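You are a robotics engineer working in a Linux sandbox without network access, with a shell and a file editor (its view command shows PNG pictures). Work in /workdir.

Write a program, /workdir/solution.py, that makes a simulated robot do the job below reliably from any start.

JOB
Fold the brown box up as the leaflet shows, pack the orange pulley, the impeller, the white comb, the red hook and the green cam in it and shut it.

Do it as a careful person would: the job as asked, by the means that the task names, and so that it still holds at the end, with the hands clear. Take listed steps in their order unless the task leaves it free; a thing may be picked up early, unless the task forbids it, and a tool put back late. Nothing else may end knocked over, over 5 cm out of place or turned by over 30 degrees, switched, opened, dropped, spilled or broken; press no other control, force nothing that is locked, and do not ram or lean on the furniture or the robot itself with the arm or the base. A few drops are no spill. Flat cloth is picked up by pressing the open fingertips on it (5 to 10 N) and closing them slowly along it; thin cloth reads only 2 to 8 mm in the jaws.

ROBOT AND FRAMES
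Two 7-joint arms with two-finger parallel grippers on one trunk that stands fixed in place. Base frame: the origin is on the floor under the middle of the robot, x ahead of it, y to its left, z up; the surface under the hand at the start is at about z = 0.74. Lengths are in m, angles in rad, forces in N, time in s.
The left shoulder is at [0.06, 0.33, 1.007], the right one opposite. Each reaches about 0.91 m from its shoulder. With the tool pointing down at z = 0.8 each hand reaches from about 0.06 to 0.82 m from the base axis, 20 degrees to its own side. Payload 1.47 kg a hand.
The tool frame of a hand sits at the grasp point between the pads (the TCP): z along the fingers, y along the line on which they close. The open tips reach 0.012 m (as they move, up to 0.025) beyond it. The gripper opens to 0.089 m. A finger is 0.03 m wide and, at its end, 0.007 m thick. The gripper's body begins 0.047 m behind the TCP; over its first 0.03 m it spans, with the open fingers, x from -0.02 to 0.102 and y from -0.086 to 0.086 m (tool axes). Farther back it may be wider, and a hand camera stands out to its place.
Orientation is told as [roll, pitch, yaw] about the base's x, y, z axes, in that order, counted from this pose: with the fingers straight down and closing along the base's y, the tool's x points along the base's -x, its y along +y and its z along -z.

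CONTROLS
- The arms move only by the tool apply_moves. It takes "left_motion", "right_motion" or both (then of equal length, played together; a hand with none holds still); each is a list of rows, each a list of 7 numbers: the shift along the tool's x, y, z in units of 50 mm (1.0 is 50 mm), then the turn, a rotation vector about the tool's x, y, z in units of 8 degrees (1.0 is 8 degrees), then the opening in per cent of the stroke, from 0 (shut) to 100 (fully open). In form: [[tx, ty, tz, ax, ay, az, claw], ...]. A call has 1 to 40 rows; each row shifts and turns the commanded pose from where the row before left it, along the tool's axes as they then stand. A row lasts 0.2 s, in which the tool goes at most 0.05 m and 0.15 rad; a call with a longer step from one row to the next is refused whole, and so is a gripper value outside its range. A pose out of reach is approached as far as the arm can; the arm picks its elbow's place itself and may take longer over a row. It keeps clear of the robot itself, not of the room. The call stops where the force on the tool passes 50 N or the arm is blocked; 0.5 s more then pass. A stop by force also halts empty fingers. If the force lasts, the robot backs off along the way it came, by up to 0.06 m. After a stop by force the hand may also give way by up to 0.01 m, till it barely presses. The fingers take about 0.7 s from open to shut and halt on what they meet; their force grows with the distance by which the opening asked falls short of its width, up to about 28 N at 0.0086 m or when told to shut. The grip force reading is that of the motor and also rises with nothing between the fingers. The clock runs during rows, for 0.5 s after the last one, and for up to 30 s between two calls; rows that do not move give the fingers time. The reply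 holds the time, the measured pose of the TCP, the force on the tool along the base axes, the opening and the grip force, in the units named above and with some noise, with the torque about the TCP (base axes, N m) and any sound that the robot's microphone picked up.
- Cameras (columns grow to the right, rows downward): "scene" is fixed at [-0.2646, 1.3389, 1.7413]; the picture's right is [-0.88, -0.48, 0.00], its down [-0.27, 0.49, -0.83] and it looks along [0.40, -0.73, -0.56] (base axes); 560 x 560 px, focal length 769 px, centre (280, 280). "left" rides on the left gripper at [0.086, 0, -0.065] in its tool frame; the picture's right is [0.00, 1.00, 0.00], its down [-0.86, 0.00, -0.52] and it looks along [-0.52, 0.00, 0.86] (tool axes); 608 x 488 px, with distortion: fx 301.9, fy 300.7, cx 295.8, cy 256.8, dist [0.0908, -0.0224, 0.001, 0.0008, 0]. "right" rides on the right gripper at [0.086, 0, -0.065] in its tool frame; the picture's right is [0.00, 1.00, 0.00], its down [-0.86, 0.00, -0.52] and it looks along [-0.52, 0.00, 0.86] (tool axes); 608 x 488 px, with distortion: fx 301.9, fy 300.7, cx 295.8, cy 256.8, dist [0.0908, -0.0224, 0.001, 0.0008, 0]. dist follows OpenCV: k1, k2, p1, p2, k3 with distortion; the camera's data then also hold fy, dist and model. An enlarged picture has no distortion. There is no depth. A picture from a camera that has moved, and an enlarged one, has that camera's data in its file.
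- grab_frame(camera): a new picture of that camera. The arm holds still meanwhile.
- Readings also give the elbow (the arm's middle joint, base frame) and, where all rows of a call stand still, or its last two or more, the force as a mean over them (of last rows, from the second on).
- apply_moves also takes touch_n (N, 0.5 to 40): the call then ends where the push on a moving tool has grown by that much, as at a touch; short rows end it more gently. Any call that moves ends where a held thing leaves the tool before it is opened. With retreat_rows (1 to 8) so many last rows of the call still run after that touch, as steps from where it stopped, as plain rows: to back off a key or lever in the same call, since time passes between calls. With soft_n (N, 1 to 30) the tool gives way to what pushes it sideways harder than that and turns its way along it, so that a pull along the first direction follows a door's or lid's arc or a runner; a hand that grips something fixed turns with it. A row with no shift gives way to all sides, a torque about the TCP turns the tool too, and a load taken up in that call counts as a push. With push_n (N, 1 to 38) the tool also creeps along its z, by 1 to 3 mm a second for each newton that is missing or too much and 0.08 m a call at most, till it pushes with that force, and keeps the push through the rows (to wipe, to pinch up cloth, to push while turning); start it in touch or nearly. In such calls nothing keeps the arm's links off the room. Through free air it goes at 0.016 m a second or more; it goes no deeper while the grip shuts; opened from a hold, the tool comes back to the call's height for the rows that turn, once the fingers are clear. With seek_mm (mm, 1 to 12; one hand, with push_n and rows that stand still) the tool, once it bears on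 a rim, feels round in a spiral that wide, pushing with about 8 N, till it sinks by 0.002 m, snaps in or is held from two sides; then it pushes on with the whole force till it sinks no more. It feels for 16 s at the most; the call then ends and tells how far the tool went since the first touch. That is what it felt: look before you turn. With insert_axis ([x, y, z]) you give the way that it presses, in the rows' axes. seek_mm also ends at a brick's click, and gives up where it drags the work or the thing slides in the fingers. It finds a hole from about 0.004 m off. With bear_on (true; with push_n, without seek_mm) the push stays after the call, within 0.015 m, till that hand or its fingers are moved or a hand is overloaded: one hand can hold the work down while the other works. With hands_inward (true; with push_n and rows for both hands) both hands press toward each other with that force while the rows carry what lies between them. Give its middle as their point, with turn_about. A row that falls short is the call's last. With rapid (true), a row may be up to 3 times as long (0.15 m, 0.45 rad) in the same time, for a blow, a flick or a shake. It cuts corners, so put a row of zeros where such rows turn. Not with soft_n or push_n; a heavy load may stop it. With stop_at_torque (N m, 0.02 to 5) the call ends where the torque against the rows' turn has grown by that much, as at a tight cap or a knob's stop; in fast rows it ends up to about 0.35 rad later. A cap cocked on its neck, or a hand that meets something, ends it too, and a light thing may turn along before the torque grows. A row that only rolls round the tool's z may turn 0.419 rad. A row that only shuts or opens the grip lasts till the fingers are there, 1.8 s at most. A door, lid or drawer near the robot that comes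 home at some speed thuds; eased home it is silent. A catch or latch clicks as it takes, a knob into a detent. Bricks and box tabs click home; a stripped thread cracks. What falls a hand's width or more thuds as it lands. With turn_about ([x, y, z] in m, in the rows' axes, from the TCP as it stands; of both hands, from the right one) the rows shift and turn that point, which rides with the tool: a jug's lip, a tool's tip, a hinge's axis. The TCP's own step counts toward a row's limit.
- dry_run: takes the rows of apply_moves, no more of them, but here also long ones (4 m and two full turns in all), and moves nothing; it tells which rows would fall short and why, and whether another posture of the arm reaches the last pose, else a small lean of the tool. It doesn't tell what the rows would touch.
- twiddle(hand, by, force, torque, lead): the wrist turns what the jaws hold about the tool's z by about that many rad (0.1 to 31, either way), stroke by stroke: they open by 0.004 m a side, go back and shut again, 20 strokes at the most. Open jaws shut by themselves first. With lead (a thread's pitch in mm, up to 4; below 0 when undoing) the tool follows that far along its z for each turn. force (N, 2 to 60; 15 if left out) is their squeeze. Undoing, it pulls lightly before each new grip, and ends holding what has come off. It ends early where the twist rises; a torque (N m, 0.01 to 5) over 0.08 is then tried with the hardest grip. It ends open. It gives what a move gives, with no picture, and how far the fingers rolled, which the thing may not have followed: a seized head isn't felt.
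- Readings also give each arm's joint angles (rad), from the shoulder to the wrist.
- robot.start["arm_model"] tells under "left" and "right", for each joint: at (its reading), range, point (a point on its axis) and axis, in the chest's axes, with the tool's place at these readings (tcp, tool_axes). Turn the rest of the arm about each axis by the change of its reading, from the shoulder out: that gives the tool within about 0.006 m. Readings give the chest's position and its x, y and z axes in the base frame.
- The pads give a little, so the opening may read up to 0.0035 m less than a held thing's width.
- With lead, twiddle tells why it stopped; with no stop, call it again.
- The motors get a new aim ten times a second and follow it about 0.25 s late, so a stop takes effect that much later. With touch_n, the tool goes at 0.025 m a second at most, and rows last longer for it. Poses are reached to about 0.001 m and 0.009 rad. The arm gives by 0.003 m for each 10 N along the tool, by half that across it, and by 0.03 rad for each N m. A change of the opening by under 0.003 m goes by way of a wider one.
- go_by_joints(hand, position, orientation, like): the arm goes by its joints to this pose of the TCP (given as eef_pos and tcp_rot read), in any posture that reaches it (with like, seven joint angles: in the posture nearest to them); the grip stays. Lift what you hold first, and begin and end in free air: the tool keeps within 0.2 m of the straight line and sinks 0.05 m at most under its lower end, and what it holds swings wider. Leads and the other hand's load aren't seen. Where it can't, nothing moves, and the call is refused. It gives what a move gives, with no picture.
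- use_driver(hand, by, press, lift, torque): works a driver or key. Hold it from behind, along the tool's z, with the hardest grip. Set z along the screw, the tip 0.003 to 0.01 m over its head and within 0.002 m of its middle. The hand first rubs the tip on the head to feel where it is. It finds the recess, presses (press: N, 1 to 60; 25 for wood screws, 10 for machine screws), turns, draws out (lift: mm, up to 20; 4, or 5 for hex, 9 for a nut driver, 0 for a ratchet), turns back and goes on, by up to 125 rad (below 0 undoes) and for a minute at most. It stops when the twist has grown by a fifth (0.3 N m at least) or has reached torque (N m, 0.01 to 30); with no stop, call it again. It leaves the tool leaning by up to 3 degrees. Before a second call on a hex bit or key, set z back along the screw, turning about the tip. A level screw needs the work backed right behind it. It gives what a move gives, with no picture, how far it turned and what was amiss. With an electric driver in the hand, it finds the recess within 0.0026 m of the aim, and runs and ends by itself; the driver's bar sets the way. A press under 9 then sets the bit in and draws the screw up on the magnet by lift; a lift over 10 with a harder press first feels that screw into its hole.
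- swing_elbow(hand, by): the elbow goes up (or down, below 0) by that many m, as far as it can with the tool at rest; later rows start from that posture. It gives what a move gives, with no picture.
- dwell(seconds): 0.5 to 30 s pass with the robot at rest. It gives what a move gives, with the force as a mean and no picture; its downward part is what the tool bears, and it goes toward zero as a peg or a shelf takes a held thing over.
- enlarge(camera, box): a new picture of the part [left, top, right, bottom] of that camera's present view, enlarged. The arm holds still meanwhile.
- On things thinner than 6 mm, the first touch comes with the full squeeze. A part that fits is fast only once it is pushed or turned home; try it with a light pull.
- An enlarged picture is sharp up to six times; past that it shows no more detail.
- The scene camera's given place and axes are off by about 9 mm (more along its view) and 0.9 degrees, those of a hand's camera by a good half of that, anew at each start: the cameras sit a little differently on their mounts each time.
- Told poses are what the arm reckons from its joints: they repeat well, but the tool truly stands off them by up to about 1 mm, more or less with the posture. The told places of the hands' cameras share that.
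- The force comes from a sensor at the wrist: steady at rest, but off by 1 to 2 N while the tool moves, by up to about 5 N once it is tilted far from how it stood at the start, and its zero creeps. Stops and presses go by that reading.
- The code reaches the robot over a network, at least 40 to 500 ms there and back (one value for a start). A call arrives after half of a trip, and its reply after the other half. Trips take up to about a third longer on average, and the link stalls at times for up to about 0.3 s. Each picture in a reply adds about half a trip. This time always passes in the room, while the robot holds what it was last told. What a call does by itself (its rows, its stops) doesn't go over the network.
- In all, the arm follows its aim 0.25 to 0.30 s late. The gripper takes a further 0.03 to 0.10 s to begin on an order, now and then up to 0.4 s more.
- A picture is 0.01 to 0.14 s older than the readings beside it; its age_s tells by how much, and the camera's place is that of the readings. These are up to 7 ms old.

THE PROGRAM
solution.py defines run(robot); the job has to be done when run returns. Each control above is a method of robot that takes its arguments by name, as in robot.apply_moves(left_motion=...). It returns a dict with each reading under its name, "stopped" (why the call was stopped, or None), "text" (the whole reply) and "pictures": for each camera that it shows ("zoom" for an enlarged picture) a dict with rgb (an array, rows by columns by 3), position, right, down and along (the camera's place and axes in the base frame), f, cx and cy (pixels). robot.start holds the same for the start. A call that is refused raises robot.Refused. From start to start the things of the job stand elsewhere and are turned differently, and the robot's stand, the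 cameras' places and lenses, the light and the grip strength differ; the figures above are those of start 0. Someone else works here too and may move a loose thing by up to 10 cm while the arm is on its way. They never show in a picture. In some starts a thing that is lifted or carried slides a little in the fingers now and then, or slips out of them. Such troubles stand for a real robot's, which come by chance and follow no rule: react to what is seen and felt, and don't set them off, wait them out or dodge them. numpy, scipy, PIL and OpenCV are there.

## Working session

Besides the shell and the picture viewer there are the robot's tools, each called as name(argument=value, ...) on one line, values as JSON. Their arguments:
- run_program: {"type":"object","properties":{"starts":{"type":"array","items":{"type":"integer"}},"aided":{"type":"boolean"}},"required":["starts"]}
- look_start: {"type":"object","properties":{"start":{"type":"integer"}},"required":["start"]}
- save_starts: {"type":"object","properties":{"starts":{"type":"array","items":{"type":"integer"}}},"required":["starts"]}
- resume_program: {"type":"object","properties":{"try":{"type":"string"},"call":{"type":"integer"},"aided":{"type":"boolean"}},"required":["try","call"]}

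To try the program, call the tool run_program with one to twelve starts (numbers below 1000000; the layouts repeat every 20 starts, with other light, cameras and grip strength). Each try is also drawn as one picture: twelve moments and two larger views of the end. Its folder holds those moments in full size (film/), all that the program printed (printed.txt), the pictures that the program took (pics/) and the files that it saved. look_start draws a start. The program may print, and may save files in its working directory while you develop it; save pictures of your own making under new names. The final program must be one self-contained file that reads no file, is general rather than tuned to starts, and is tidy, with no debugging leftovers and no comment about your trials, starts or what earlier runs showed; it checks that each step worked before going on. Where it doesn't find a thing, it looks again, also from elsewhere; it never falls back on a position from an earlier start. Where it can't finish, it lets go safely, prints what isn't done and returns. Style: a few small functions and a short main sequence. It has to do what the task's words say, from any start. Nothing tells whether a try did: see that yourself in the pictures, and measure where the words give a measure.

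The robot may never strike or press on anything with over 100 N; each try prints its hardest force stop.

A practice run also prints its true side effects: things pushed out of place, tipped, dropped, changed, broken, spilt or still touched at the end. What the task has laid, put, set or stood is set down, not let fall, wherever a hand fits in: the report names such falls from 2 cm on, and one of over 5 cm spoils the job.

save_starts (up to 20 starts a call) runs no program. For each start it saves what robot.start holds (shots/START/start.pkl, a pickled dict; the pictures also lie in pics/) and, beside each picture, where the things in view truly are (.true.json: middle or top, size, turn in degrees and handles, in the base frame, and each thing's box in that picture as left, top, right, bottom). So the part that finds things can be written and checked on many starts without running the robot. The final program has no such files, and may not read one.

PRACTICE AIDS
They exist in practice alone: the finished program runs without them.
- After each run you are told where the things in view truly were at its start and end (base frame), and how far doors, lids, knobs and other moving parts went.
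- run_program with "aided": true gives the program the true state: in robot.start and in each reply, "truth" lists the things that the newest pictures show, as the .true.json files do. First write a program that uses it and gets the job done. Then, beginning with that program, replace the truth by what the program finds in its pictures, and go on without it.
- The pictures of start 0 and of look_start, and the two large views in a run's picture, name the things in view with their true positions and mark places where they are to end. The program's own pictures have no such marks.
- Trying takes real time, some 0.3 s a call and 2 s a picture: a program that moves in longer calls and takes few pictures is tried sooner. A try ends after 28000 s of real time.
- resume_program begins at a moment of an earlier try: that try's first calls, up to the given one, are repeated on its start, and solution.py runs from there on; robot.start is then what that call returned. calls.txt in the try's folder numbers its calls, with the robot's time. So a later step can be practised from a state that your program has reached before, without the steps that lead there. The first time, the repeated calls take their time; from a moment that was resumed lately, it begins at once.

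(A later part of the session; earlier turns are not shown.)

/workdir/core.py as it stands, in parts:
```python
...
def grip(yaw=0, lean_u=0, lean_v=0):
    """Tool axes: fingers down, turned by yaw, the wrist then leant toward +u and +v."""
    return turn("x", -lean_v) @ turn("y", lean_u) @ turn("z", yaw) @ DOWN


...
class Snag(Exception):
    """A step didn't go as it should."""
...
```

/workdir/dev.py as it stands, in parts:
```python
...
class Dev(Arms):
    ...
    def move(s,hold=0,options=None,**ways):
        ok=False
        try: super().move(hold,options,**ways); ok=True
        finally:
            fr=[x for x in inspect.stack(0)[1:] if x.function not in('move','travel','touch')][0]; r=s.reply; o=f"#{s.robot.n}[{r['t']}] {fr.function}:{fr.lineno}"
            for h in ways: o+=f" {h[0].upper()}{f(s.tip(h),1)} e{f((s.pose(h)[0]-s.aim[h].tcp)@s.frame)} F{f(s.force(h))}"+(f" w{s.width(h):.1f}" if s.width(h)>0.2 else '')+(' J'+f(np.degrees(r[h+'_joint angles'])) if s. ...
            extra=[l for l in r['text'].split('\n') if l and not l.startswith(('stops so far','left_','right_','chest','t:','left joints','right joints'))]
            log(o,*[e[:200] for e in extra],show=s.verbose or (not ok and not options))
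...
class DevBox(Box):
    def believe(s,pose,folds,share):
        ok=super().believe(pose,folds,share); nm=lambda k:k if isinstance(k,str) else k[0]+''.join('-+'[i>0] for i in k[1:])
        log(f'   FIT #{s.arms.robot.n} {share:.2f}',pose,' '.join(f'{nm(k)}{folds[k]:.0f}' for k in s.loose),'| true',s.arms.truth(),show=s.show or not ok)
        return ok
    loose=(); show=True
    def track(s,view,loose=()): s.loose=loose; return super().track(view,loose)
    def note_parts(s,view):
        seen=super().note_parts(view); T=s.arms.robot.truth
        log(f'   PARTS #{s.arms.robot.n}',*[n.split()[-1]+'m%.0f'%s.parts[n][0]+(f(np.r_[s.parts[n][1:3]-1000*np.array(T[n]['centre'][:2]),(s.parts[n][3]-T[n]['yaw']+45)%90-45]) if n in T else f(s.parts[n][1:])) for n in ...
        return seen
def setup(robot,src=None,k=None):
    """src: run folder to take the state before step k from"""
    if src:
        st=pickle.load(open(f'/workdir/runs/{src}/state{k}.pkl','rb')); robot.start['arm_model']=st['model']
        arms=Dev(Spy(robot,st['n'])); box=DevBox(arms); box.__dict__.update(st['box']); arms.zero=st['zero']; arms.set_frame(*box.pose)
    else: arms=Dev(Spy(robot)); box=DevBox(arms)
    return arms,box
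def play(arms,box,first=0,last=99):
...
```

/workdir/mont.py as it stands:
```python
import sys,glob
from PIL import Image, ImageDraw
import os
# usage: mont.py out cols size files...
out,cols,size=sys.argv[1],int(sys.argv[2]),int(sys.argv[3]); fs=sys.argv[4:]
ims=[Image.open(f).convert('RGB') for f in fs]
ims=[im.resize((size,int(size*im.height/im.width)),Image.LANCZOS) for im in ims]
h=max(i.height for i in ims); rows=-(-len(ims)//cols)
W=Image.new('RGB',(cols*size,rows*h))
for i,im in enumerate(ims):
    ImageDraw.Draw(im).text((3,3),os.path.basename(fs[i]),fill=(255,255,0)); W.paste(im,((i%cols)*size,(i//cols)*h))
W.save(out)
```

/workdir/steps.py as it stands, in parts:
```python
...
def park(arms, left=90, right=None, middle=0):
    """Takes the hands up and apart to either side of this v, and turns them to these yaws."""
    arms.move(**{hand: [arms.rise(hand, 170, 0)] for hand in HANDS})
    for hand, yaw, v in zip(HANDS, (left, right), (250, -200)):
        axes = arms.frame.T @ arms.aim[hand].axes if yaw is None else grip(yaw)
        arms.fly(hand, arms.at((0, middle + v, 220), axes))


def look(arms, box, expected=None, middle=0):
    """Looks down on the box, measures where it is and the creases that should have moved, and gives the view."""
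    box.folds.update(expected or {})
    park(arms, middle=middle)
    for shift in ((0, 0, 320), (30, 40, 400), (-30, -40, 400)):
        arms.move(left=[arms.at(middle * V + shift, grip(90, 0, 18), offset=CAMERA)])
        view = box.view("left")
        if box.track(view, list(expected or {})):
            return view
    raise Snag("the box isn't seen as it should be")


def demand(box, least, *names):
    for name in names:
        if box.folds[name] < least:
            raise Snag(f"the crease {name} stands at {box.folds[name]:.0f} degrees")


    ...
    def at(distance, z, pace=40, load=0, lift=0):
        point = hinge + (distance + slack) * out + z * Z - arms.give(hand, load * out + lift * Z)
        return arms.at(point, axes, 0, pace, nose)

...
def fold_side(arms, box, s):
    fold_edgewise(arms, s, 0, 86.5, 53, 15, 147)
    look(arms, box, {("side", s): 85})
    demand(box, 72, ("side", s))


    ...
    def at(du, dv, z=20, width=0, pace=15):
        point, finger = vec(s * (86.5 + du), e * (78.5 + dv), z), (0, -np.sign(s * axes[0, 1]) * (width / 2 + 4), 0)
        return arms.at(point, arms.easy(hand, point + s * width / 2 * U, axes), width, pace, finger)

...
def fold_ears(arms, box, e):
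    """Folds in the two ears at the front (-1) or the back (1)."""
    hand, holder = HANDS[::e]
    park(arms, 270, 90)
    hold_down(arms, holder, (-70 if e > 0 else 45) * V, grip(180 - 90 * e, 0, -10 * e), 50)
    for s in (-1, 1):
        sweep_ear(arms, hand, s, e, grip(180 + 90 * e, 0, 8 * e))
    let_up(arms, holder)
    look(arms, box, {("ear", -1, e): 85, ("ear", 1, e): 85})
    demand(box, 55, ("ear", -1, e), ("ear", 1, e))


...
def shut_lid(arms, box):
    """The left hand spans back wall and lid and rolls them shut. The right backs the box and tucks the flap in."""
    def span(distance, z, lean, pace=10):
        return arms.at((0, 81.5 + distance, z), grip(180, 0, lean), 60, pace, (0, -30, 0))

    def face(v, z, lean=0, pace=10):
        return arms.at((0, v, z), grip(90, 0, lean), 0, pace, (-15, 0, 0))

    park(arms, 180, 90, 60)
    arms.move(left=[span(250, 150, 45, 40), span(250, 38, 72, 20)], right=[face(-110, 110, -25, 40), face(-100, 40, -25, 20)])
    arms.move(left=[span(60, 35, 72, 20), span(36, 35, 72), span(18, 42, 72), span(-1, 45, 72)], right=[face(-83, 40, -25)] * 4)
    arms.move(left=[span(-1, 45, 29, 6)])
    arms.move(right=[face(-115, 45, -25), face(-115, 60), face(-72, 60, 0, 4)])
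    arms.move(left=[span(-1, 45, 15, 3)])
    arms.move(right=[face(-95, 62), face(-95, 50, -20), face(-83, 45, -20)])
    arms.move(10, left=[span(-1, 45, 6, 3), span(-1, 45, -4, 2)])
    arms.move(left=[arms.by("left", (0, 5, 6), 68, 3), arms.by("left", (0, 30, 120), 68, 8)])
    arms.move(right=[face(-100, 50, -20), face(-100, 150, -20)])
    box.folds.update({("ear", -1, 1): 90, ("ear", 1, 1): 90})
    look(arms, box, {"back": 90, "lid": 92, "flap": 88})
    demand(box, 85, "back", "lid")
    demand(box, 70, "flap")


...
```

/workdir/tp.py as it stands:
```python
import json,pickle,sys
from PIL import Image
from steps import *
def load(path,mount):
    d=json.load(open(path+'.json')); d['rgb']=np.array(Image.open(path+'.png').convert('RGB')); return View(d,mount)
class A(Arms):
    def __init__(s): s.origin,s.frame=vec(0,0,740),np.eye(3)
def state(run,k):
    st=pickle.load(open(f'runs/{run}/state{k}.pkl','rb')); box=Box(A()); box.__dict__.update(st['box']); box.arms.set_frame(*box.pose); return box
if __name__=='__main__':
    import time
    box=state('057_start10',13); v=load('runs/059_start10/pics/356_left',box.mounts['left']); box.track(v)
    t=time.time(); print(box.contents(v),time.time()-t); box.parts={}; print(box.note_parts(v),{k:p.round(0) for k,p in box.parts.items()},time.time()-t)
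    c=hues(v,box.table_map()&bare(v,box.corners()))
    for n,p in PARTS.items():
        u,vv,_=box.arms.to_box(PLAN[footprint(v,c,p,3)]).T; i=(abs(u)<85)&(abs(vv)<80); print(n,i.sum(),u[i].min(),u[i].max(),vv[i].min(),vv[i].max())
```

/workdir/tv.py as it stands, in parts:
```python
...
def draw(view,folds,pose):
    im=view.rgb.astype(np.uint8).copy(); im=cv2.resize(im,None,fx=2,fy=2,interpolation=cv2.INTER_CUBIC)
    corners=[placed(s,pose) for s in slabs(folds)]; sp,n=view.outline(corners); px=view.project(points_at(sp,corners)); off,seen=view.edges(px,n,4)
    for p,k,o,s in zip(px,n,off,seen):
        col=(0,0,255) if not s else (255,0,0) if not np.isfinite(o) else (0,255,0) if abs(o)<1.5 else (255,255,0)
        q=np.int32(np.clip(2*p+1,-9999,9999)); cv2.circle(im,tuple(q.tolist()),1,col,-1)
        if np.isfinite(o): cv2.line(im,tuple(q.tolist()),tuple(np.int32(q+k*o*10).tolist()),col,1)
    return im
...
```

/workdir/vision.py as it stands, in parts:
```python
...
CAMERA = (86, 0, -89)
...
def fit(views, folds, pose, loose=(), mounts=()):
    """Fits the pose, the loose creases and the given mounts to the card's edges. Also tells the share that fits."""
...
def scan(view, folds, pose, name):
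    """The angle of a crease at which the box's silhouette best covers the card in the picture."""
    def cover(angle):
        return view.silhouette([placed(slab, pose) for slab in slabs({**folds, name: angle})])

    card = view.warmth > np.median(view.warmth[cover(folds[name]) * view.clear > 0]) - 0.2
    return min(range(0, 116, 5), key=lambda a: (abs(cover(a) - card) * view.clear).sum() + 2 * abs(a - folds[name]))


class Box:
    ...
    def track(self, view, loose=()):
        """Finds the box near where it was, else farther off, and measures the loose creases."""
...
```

resume_program(try="057_start10", call=222, aided=true)

```text
start 10: the program ran to its end; ended at 821 s after 130 calls; force stops 0; side effects: none; picture: runs/061_start10/film.png
truly, at the start (base frame, m): brown box middle [0.4, 0.18, 0.741], turned 1.0 degrees; orange pulley middle [0.331, -0.085, 0.748], turned 23.0 degrees; brown box inside top [0.4, 0.182, 0.743], turned 1.0 degrees; impeller middle [0.444, -0.093, 0.748], turned 101.0 degrees; white comb middle [0.584, 0.038, 0.748], turned -97.0 degrees; red hook middle [0.455, -0.177, 0.748], turned 105.0 degrees; green cam middle [0.368, -0.194, 0.748], turned -44.0 degrees; brown box right side middle [0.513, 0.182, 0.741], turned to -0.0 degrees (shut 90.0, open 0.0); brown box right back ear middle [0.511, 0.29, 0.741], turned to 0.0 degrees (shut 90.0, open 0.0); brown box back wall middle [0.398, 0.288, 0.741], turned to -0.0 degrees (shut 90.0, open 0.0); yellow plug middle [0.434, -0.276, 0.745], turned -90.0 degrees; brown box right front ear middle [0.516, 0.075, 0.741], turned to -0.0 degrees (shut 90.0, open 0.0); brown box right lid wing middle [0.498, 0.397, 0.741], turned to 0.0 degrees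 (shut 90.0, open 0.0); brown box front wall middle [0.403, 0.072, 0.741], turned to -0.0 degrees (shut 90.0, open 0.0); yellow plug middle [0.434, -0.324, 0.745], turned -90.0 degrees; brown box lid middle [0.396, 0.391, 0.741], turned to 0.0 degrees (shut 90.0, open 0.0)
truly, at the end (base frame, m): brown box inside top [0.384, 0.055, 0.743], turned 0.0 degrees; brown box wall top middle [0.383, -0.025, 0.795], turned to 84.2 degrees (shut 90.0, open 0.0); brown box front wall middle [0.383, -0.028, 0.768], turned to 89.5 degrees (shut 90.0, open 0.0); brown box inner wall middle [0.383, -0.021, 0.769], turned to 95.0 degrees (shut 90.0, open 0.0); brown box lid flap middle [0.383, -0.017, 0.766], turned to 87.2 degrees (shut 90.0, open 0.0); brown box lid middle [0.384, 0.059, 0.791], turned to 92.9 degrees (shut 90.0, open 0.0); brown box back wall middle [0.385, 0.135, 0.768], turned to 89.6 degrees (shut 90.0, open 0.0); brown box right lid wing middle [0.464, 0.056, 0.771], turned to 95.6 degrees (shut 90.0, open 0.0); brown box right side middle [0.471, 0.053, 0.768], turned to 89.5 degrees (shut 90.0, open 0.0); brown box left lid wing middle [0.304, 0.057, 0.771], turned to 96.6 degrees (shut 90.0, open 0.0); brown box left side middle [0.297, 0.054, 0.768], turned to 89.5 degrees (shut 90.0, open 0.0); box leaflet middle [0.751, 0.185, 0.873], turned -86.0 degrees
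truly, parts that move: brown box right side turns from 90 (shut) to 0 (open) degrees: -0 at the start, -0 to 89.5 on the way, 89.5 at the end; brown box right back ear turns from 90 (shut) to 0 (open) degrees: 0 at the start, 0 to 90.6 on the way, 89.6 at the end; brown box back wall turns from 90 (shut) to 0 (open) degrees: -0 at the start, -0 to 90.5 on the way, 89.6 at the end; brown box right front ear turns from 90 (shut) to 0 (open) degrees: -0 at the start, -0 to 89.6 on the way, 89.6 at the end; brown box right lid wing turns from 90 (shut) to 0 (open) degrees: 0 at the start, 0 to 95.9 on the way, 95.6 at the end; brown box front wall turns from 90 (shut) to 0 (open) degrees: -0 at the start, -0 to 90.5 on the way, 89.5 at the end; brown box lid turns from 90 (shut) to 0 (open) degrees: 0 at the start, -0.2 to 92.9 on the way, 92.9 at the end; brown box lid flap turns from 90 (shut) to 0 (open) degrees: 62.2 at the start, 62 to 109.2 on the way, 87.2 at the end
   FIT #227 1.00 [381.5  50.7  -0. ]  | true (-0 0 1) 0 0 bw38 lbe85 llw97 ls89 lf62 rbe86 rlw96 wt84
   FIT #248 1.00 [381.5  50.4  -0. ]  | true (-0 1 1) 0 0 bw38 lbe85 llw97 lf62 rbe86 rlw96 rs89 wt84
   FIT #269 1.00 [381.5  50.5  -0. ]  | true (-0 0 1) 0 0 bw38 lbe85 llw97 lf62 rbe86 rlw96 rs89 wt84
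   FIT #290 1.00 [381.6  50.7  -0.1]  | true (-1 0 1) 0 0 bw38 lbe85 llw97 ls89 lf62 rbe86 rlw96 wt84
   FIT #311 1.00 [381.6  51.2  -0. ]  | true (-1 -0 1) 0 0 bw38 lbe85 llw97 lf62 rbe86 rlw96 rs89 wt84
   FIT #332 1.00 [381.6  51.1  -0.1]  | true (-1 -0 1) 0 0 bw38 lbe85 llw97 ls89 lf62 rbe86 rlw96 wt84
   FIT #350 0.67 [383.4  53.6  -0.6] back91 lid67 flap91 | true (2 3 1) 0 0 bw90 lbe90 llw97 ls90 l93 rbe90 rlw96 rs90 wt84
   FIT #350 0.67 [383.4  53.6  -0.6] back91 lid67 flap91 | true (2 3 1) 0 0 bw90 lbe90 llw97 ls90 l93 rbe90 rlw96 rs90 wt84
   FIT #350 0.67 [383.4  53.6  -0.6] back91 lid67 flap91 | true (2 3 1) 0 0 bw90 lbe90 llw97 ls90 l93 rbe90 rlw96 rs90 wt84
   FIT #352 0.74 [383.9  53.7  -0.5] back90 lid69 flap91 | true (0 0 1) 0 0 bw90 fw90 iw95 l93 lf87 rbe90 wt84
SNAG 14 shut the lid the crease lid stands at 69 degrees []
```

```bash
cd /workdir; L=$(ls runs/061_start10/pics/*left.png | tail -2); python3 mont.py pics/a.png 3 600 $L $(ls runs/061_start10/film/* | tail -1); ls runs/061_start10/film; sed -n '/STEP 14/,$p' runs/061_start10/log.txt | sed 's/J([^)]*)//g' | cut -c1-170 | head -20
```

```text
00_578s.png
01_608s.png
02_608s.png
03_641s.png
04_675s.png
05_675s.png
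06_712s.png
07_712s.png
08_754s.png
09_795s.png
10_795s.png
11_821s.png
STEP 14 #332 t768 shut the lid
#333[770.4] park:6 L(-1.3 74.7 209.5) e(-1 0 1) F(0 1 0)  R(-0.6 -180.0 220.0) e(0 0 0) F(-0 0 -0) 
#334[772.8] fly L(1 310 220) e(1 0 -0) 
#335[778.9] fly R(0 -140 220) e(0 -0 -0) 
#336[782.1] shut_lid:370 L(-0.2 321.7 66.1) e(-0 -0 -0) F(0 1 0) w59.7  R(-0.4 -112.9 33.9) e(-0 1 0) F(-0 -0 -1) 
#337[786.2] shut_lid:371 L(-0.8 72.3 74.0) e(-1 1 0) F(1 5 1) w59.9  R(0.3 -97.9 33.6) e(0 -1 -0) F(-0 -3 -1) 
#338[788.1] shut_lid:372 L(-1.8 54.8 60.0) e(-2 0 0) F(1 5 0) w60.5 
#339[792.7] shut_lid:373 R(0.2 -87.4 59.9) e(0 -0 -0) F(-0 -2 -1) 
#340[794.0] shut_lid:374 L(0.0 50.2 56.5) e(-0 -1 3) F(-1 1 6) w61.3 
#342[798.0] shut_lid:375 R(1.5 -99.6 39.8) e(1 -3 -0) F(-0 -4 1) 
#343[801.9] shut_lid:376 L(0.7 51.2 47.9) e(1 1 4) F(-2 6 11) w63.2 
#344[806.2] shut_lid:377 L(0.1 80.6 165.9) e(-0 0 1) F(-0 0 0) w67.5 
#345[809.4] shut_lid:378 R(0.5 -114.6 144.7) e(0 -1 -0) F(-0 0 -1) 
#346[810.9] park:6 L(0.3 80.6 164.6) e(0 -0 1) F(-0 0 0)  R(0.5 -114.6 169.5) e(0 -1 -1) F(-0 0 -1) 
#347[814.1] fly L(0 250 220) e(0 -0 -0) 
#348[815.5] fly R(-0 -200 220) e(-0 -0 0) 
#349[817.2] look:17 L(-1.4 54.5 208.8) e(-1 0 0) F(0 0 0) 
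   FIT #350 0.67 [383.4  53.6  -0.6] back91 lid67 flap91 | true (2 3 1) 0 0 bw90 lbe90 llw97 ls90 l93 rbe90 rlw96 rs90 wt84
   FIT #350 0.67 [383.4  53.6  -0.6] back91 lid67 flap91 | true (2 3 1) 0 0 bw90 lbe90 llw97 ls90 l93 rbe90 rlw96 rs90 wt84
   FIT #350 0.67 [383.4  53.6  -0.6] back91 lid67 flap91 | true (2 3 1) 0 0 bw90 lbe90 llw97 ls90 l93 rbe90 rlw96 rs90 wt84
```

View /workdir/pics/a.png

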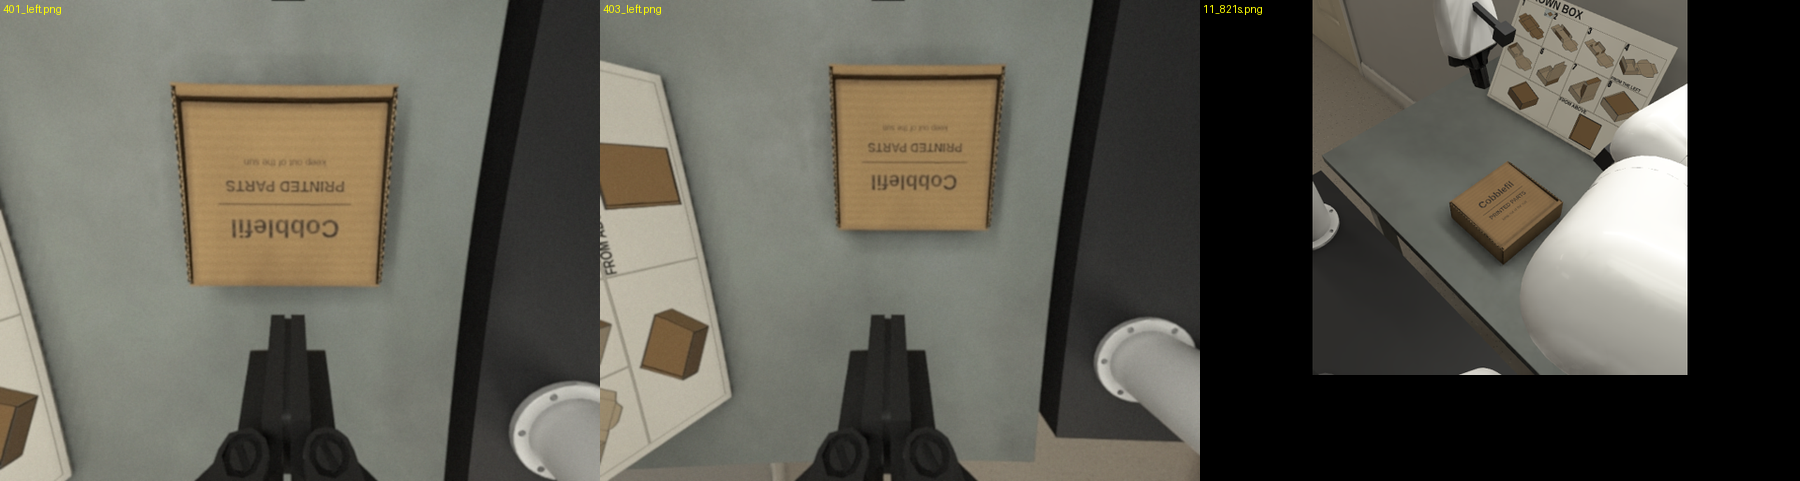

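```bash
cd /workdir && cat > t4.py <<'E'
from tp import *
from tv import draw
import glob
run='057_start10'
# left pictures in order
ps=sorted(p[:-4] for p in glob.glob(f'runs/{run}/pics/*_left.png'))
print([p.split('/')[-1][:3] for p in ps])
ims=[]
for k,i in ((4,5),(5,6),(6,8)):
    box=state(run,k); v=load(ps[i],box.mounts['left'])
    folds=dict(box.folds)
    for s in (-1,1):
        for e in (-1,1): folds.setdefault(('ear',s,e),-12)
    print(k,fit([v],box.folds,box.pose)[2],fit([v],folds,box.pose)[2])
    ims.append(draw(v,folds,box.pose)[:760,250:950])
cv2.imwrite('pics/a.png',np.hstack(ims)[:,:,::-1])
E
python3 t4.py
```

```text
['000', '006', '008', '033', '057', '081', '105', '107', '128', '167', '178', '197', '216', '236', '256', '265']
4 0.7405405405405405 1.0
5 0.6349206349206349 0.8497652582159625
6 0.967391304347826 0.967391304347826
```

View /workdir/pics/a.png

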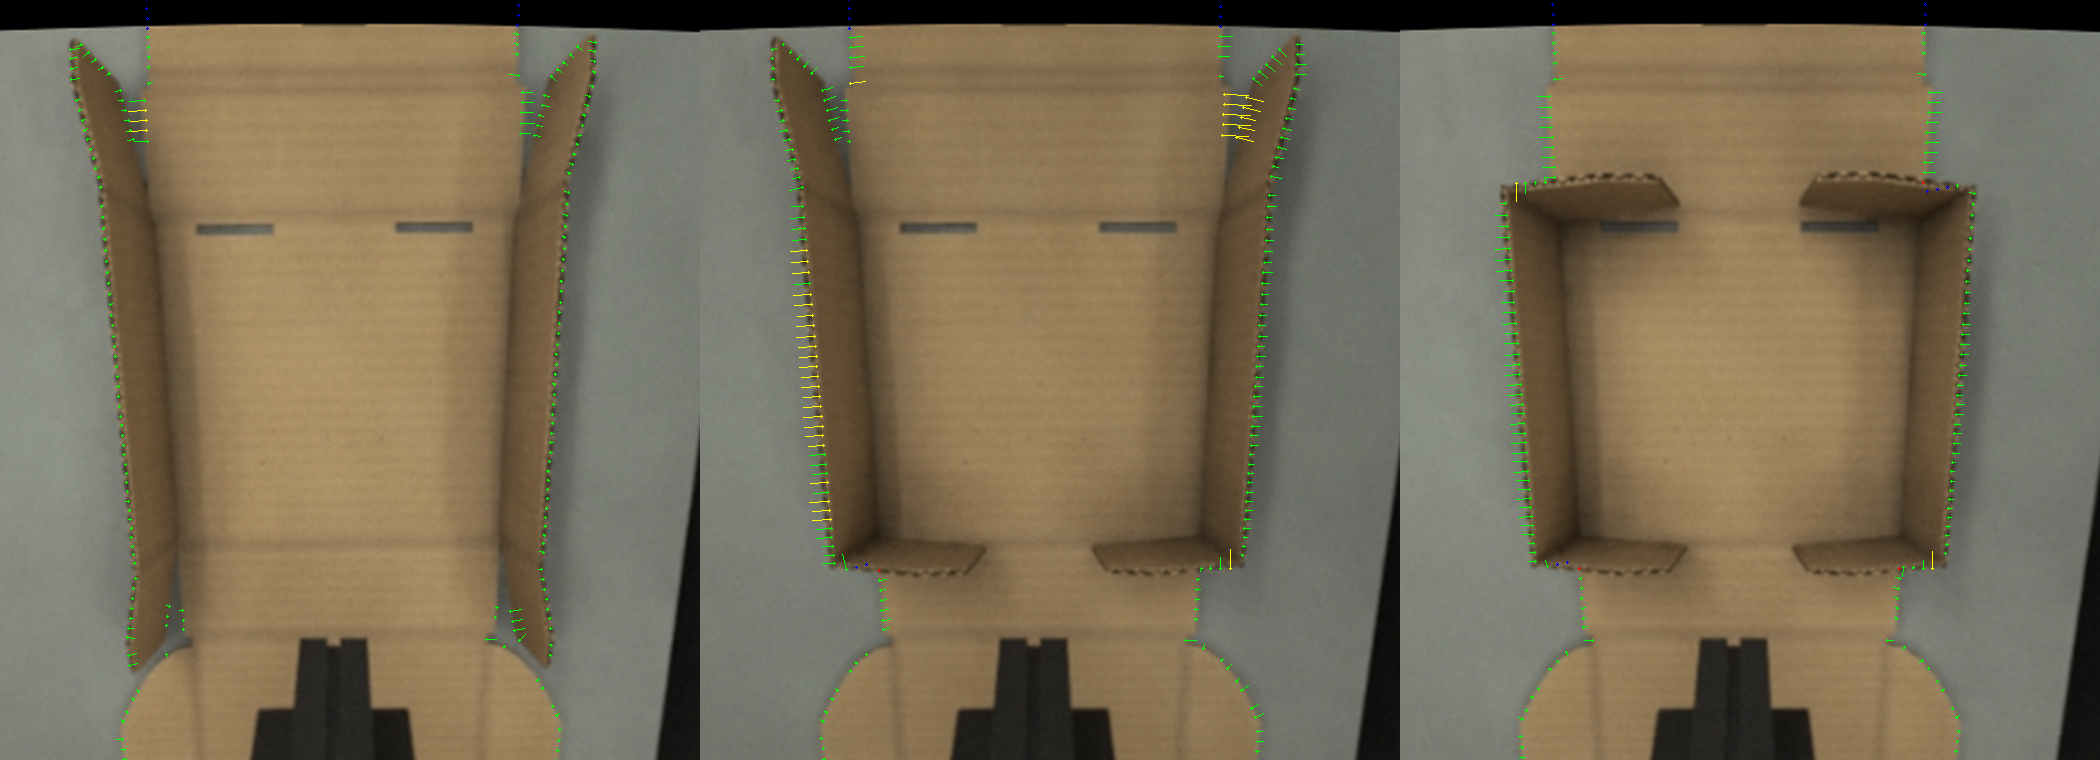

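```bash
cd /workdir && python3 - <<'E'
s=open('vision.py').read()
s=s.replace("range(0, 116, 5), key","range(-15, 116, 5), key")
open('vision.py','w').write(s)
s=open('steps.py').read()
a=s.index("def look"); b=s.index("def demand")
s=s[:a]+'''def look(arms, box, expected=None, middle=0, yaw=90, lean=18, camera=(0, 0, 320)):
    """Looks at the box, measures where it is and the creases that should have moved, and gives the view."""
    box.folds.update(expected or {})
    park(arms, yaw, middle=middle)
    for shift in ((0, 0, 0), (30, 40, 80), (-30, -40, 80)):
        arms.move(left=[arms.at(middle * V + camera + shift, grip(yaw, 0, lean), offset=CAMERA)])
        view = box.view("left")
        if box.track(view, list(expected or {})):
            return view
    raise Snag("the box isn't seen as it should be")


'''+s[b:]
s=s.replace('''look(arms, box, {("side", s): 85})''','''look(arms, box, {("side", s): 85, ("ear", s, -1): -12, ("ear", s, 1): -12})''')
s=s.replace('''look(arms, box, {("ear", -1, e): 85, ("ear", 1, e): 85})''','''look(arms, box, {name: 85 for s in (-1, 1) for name in (("side", s), ("ear", s, e))})''')
s=s.replace('''    box.folds.update({("ear", -1, 1): 90, ("ear", 1, 1): 90})
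    look(arms, box, {"back": 90, "lid": 92, "flap": 88})
    demand(box, 85, "back", "lid")
    demand(box, 70, "flap")
''','''    box.folds.update({("ear", -1, 1): 90, ("ear", 1, 1): 90, "flap": 88})
    look(arms, box, {"back": 90, "lid": 92}, yaw=270, lean=25, camera=(0, 250, 270))
    demand(box, 86, "back", "lid")
''')
open('steps.py','w').write(s)
s=open('dev.py').read()
s=s.replace("loose=(); show=True","loose=(); show=False")
s=s.replace("show=s.show or not ok)","show=s.show)")
open('dev.py','w').write(s)
E
cat > solution.py <<'E'
import sys; sys.path.insert(0,'/workdir')
from dev import *
def run(robot):
    arms,box=setup(robot); print('DONE' if play(arms,box) else 'FAILED')
E
nproc
```

```text
2
```

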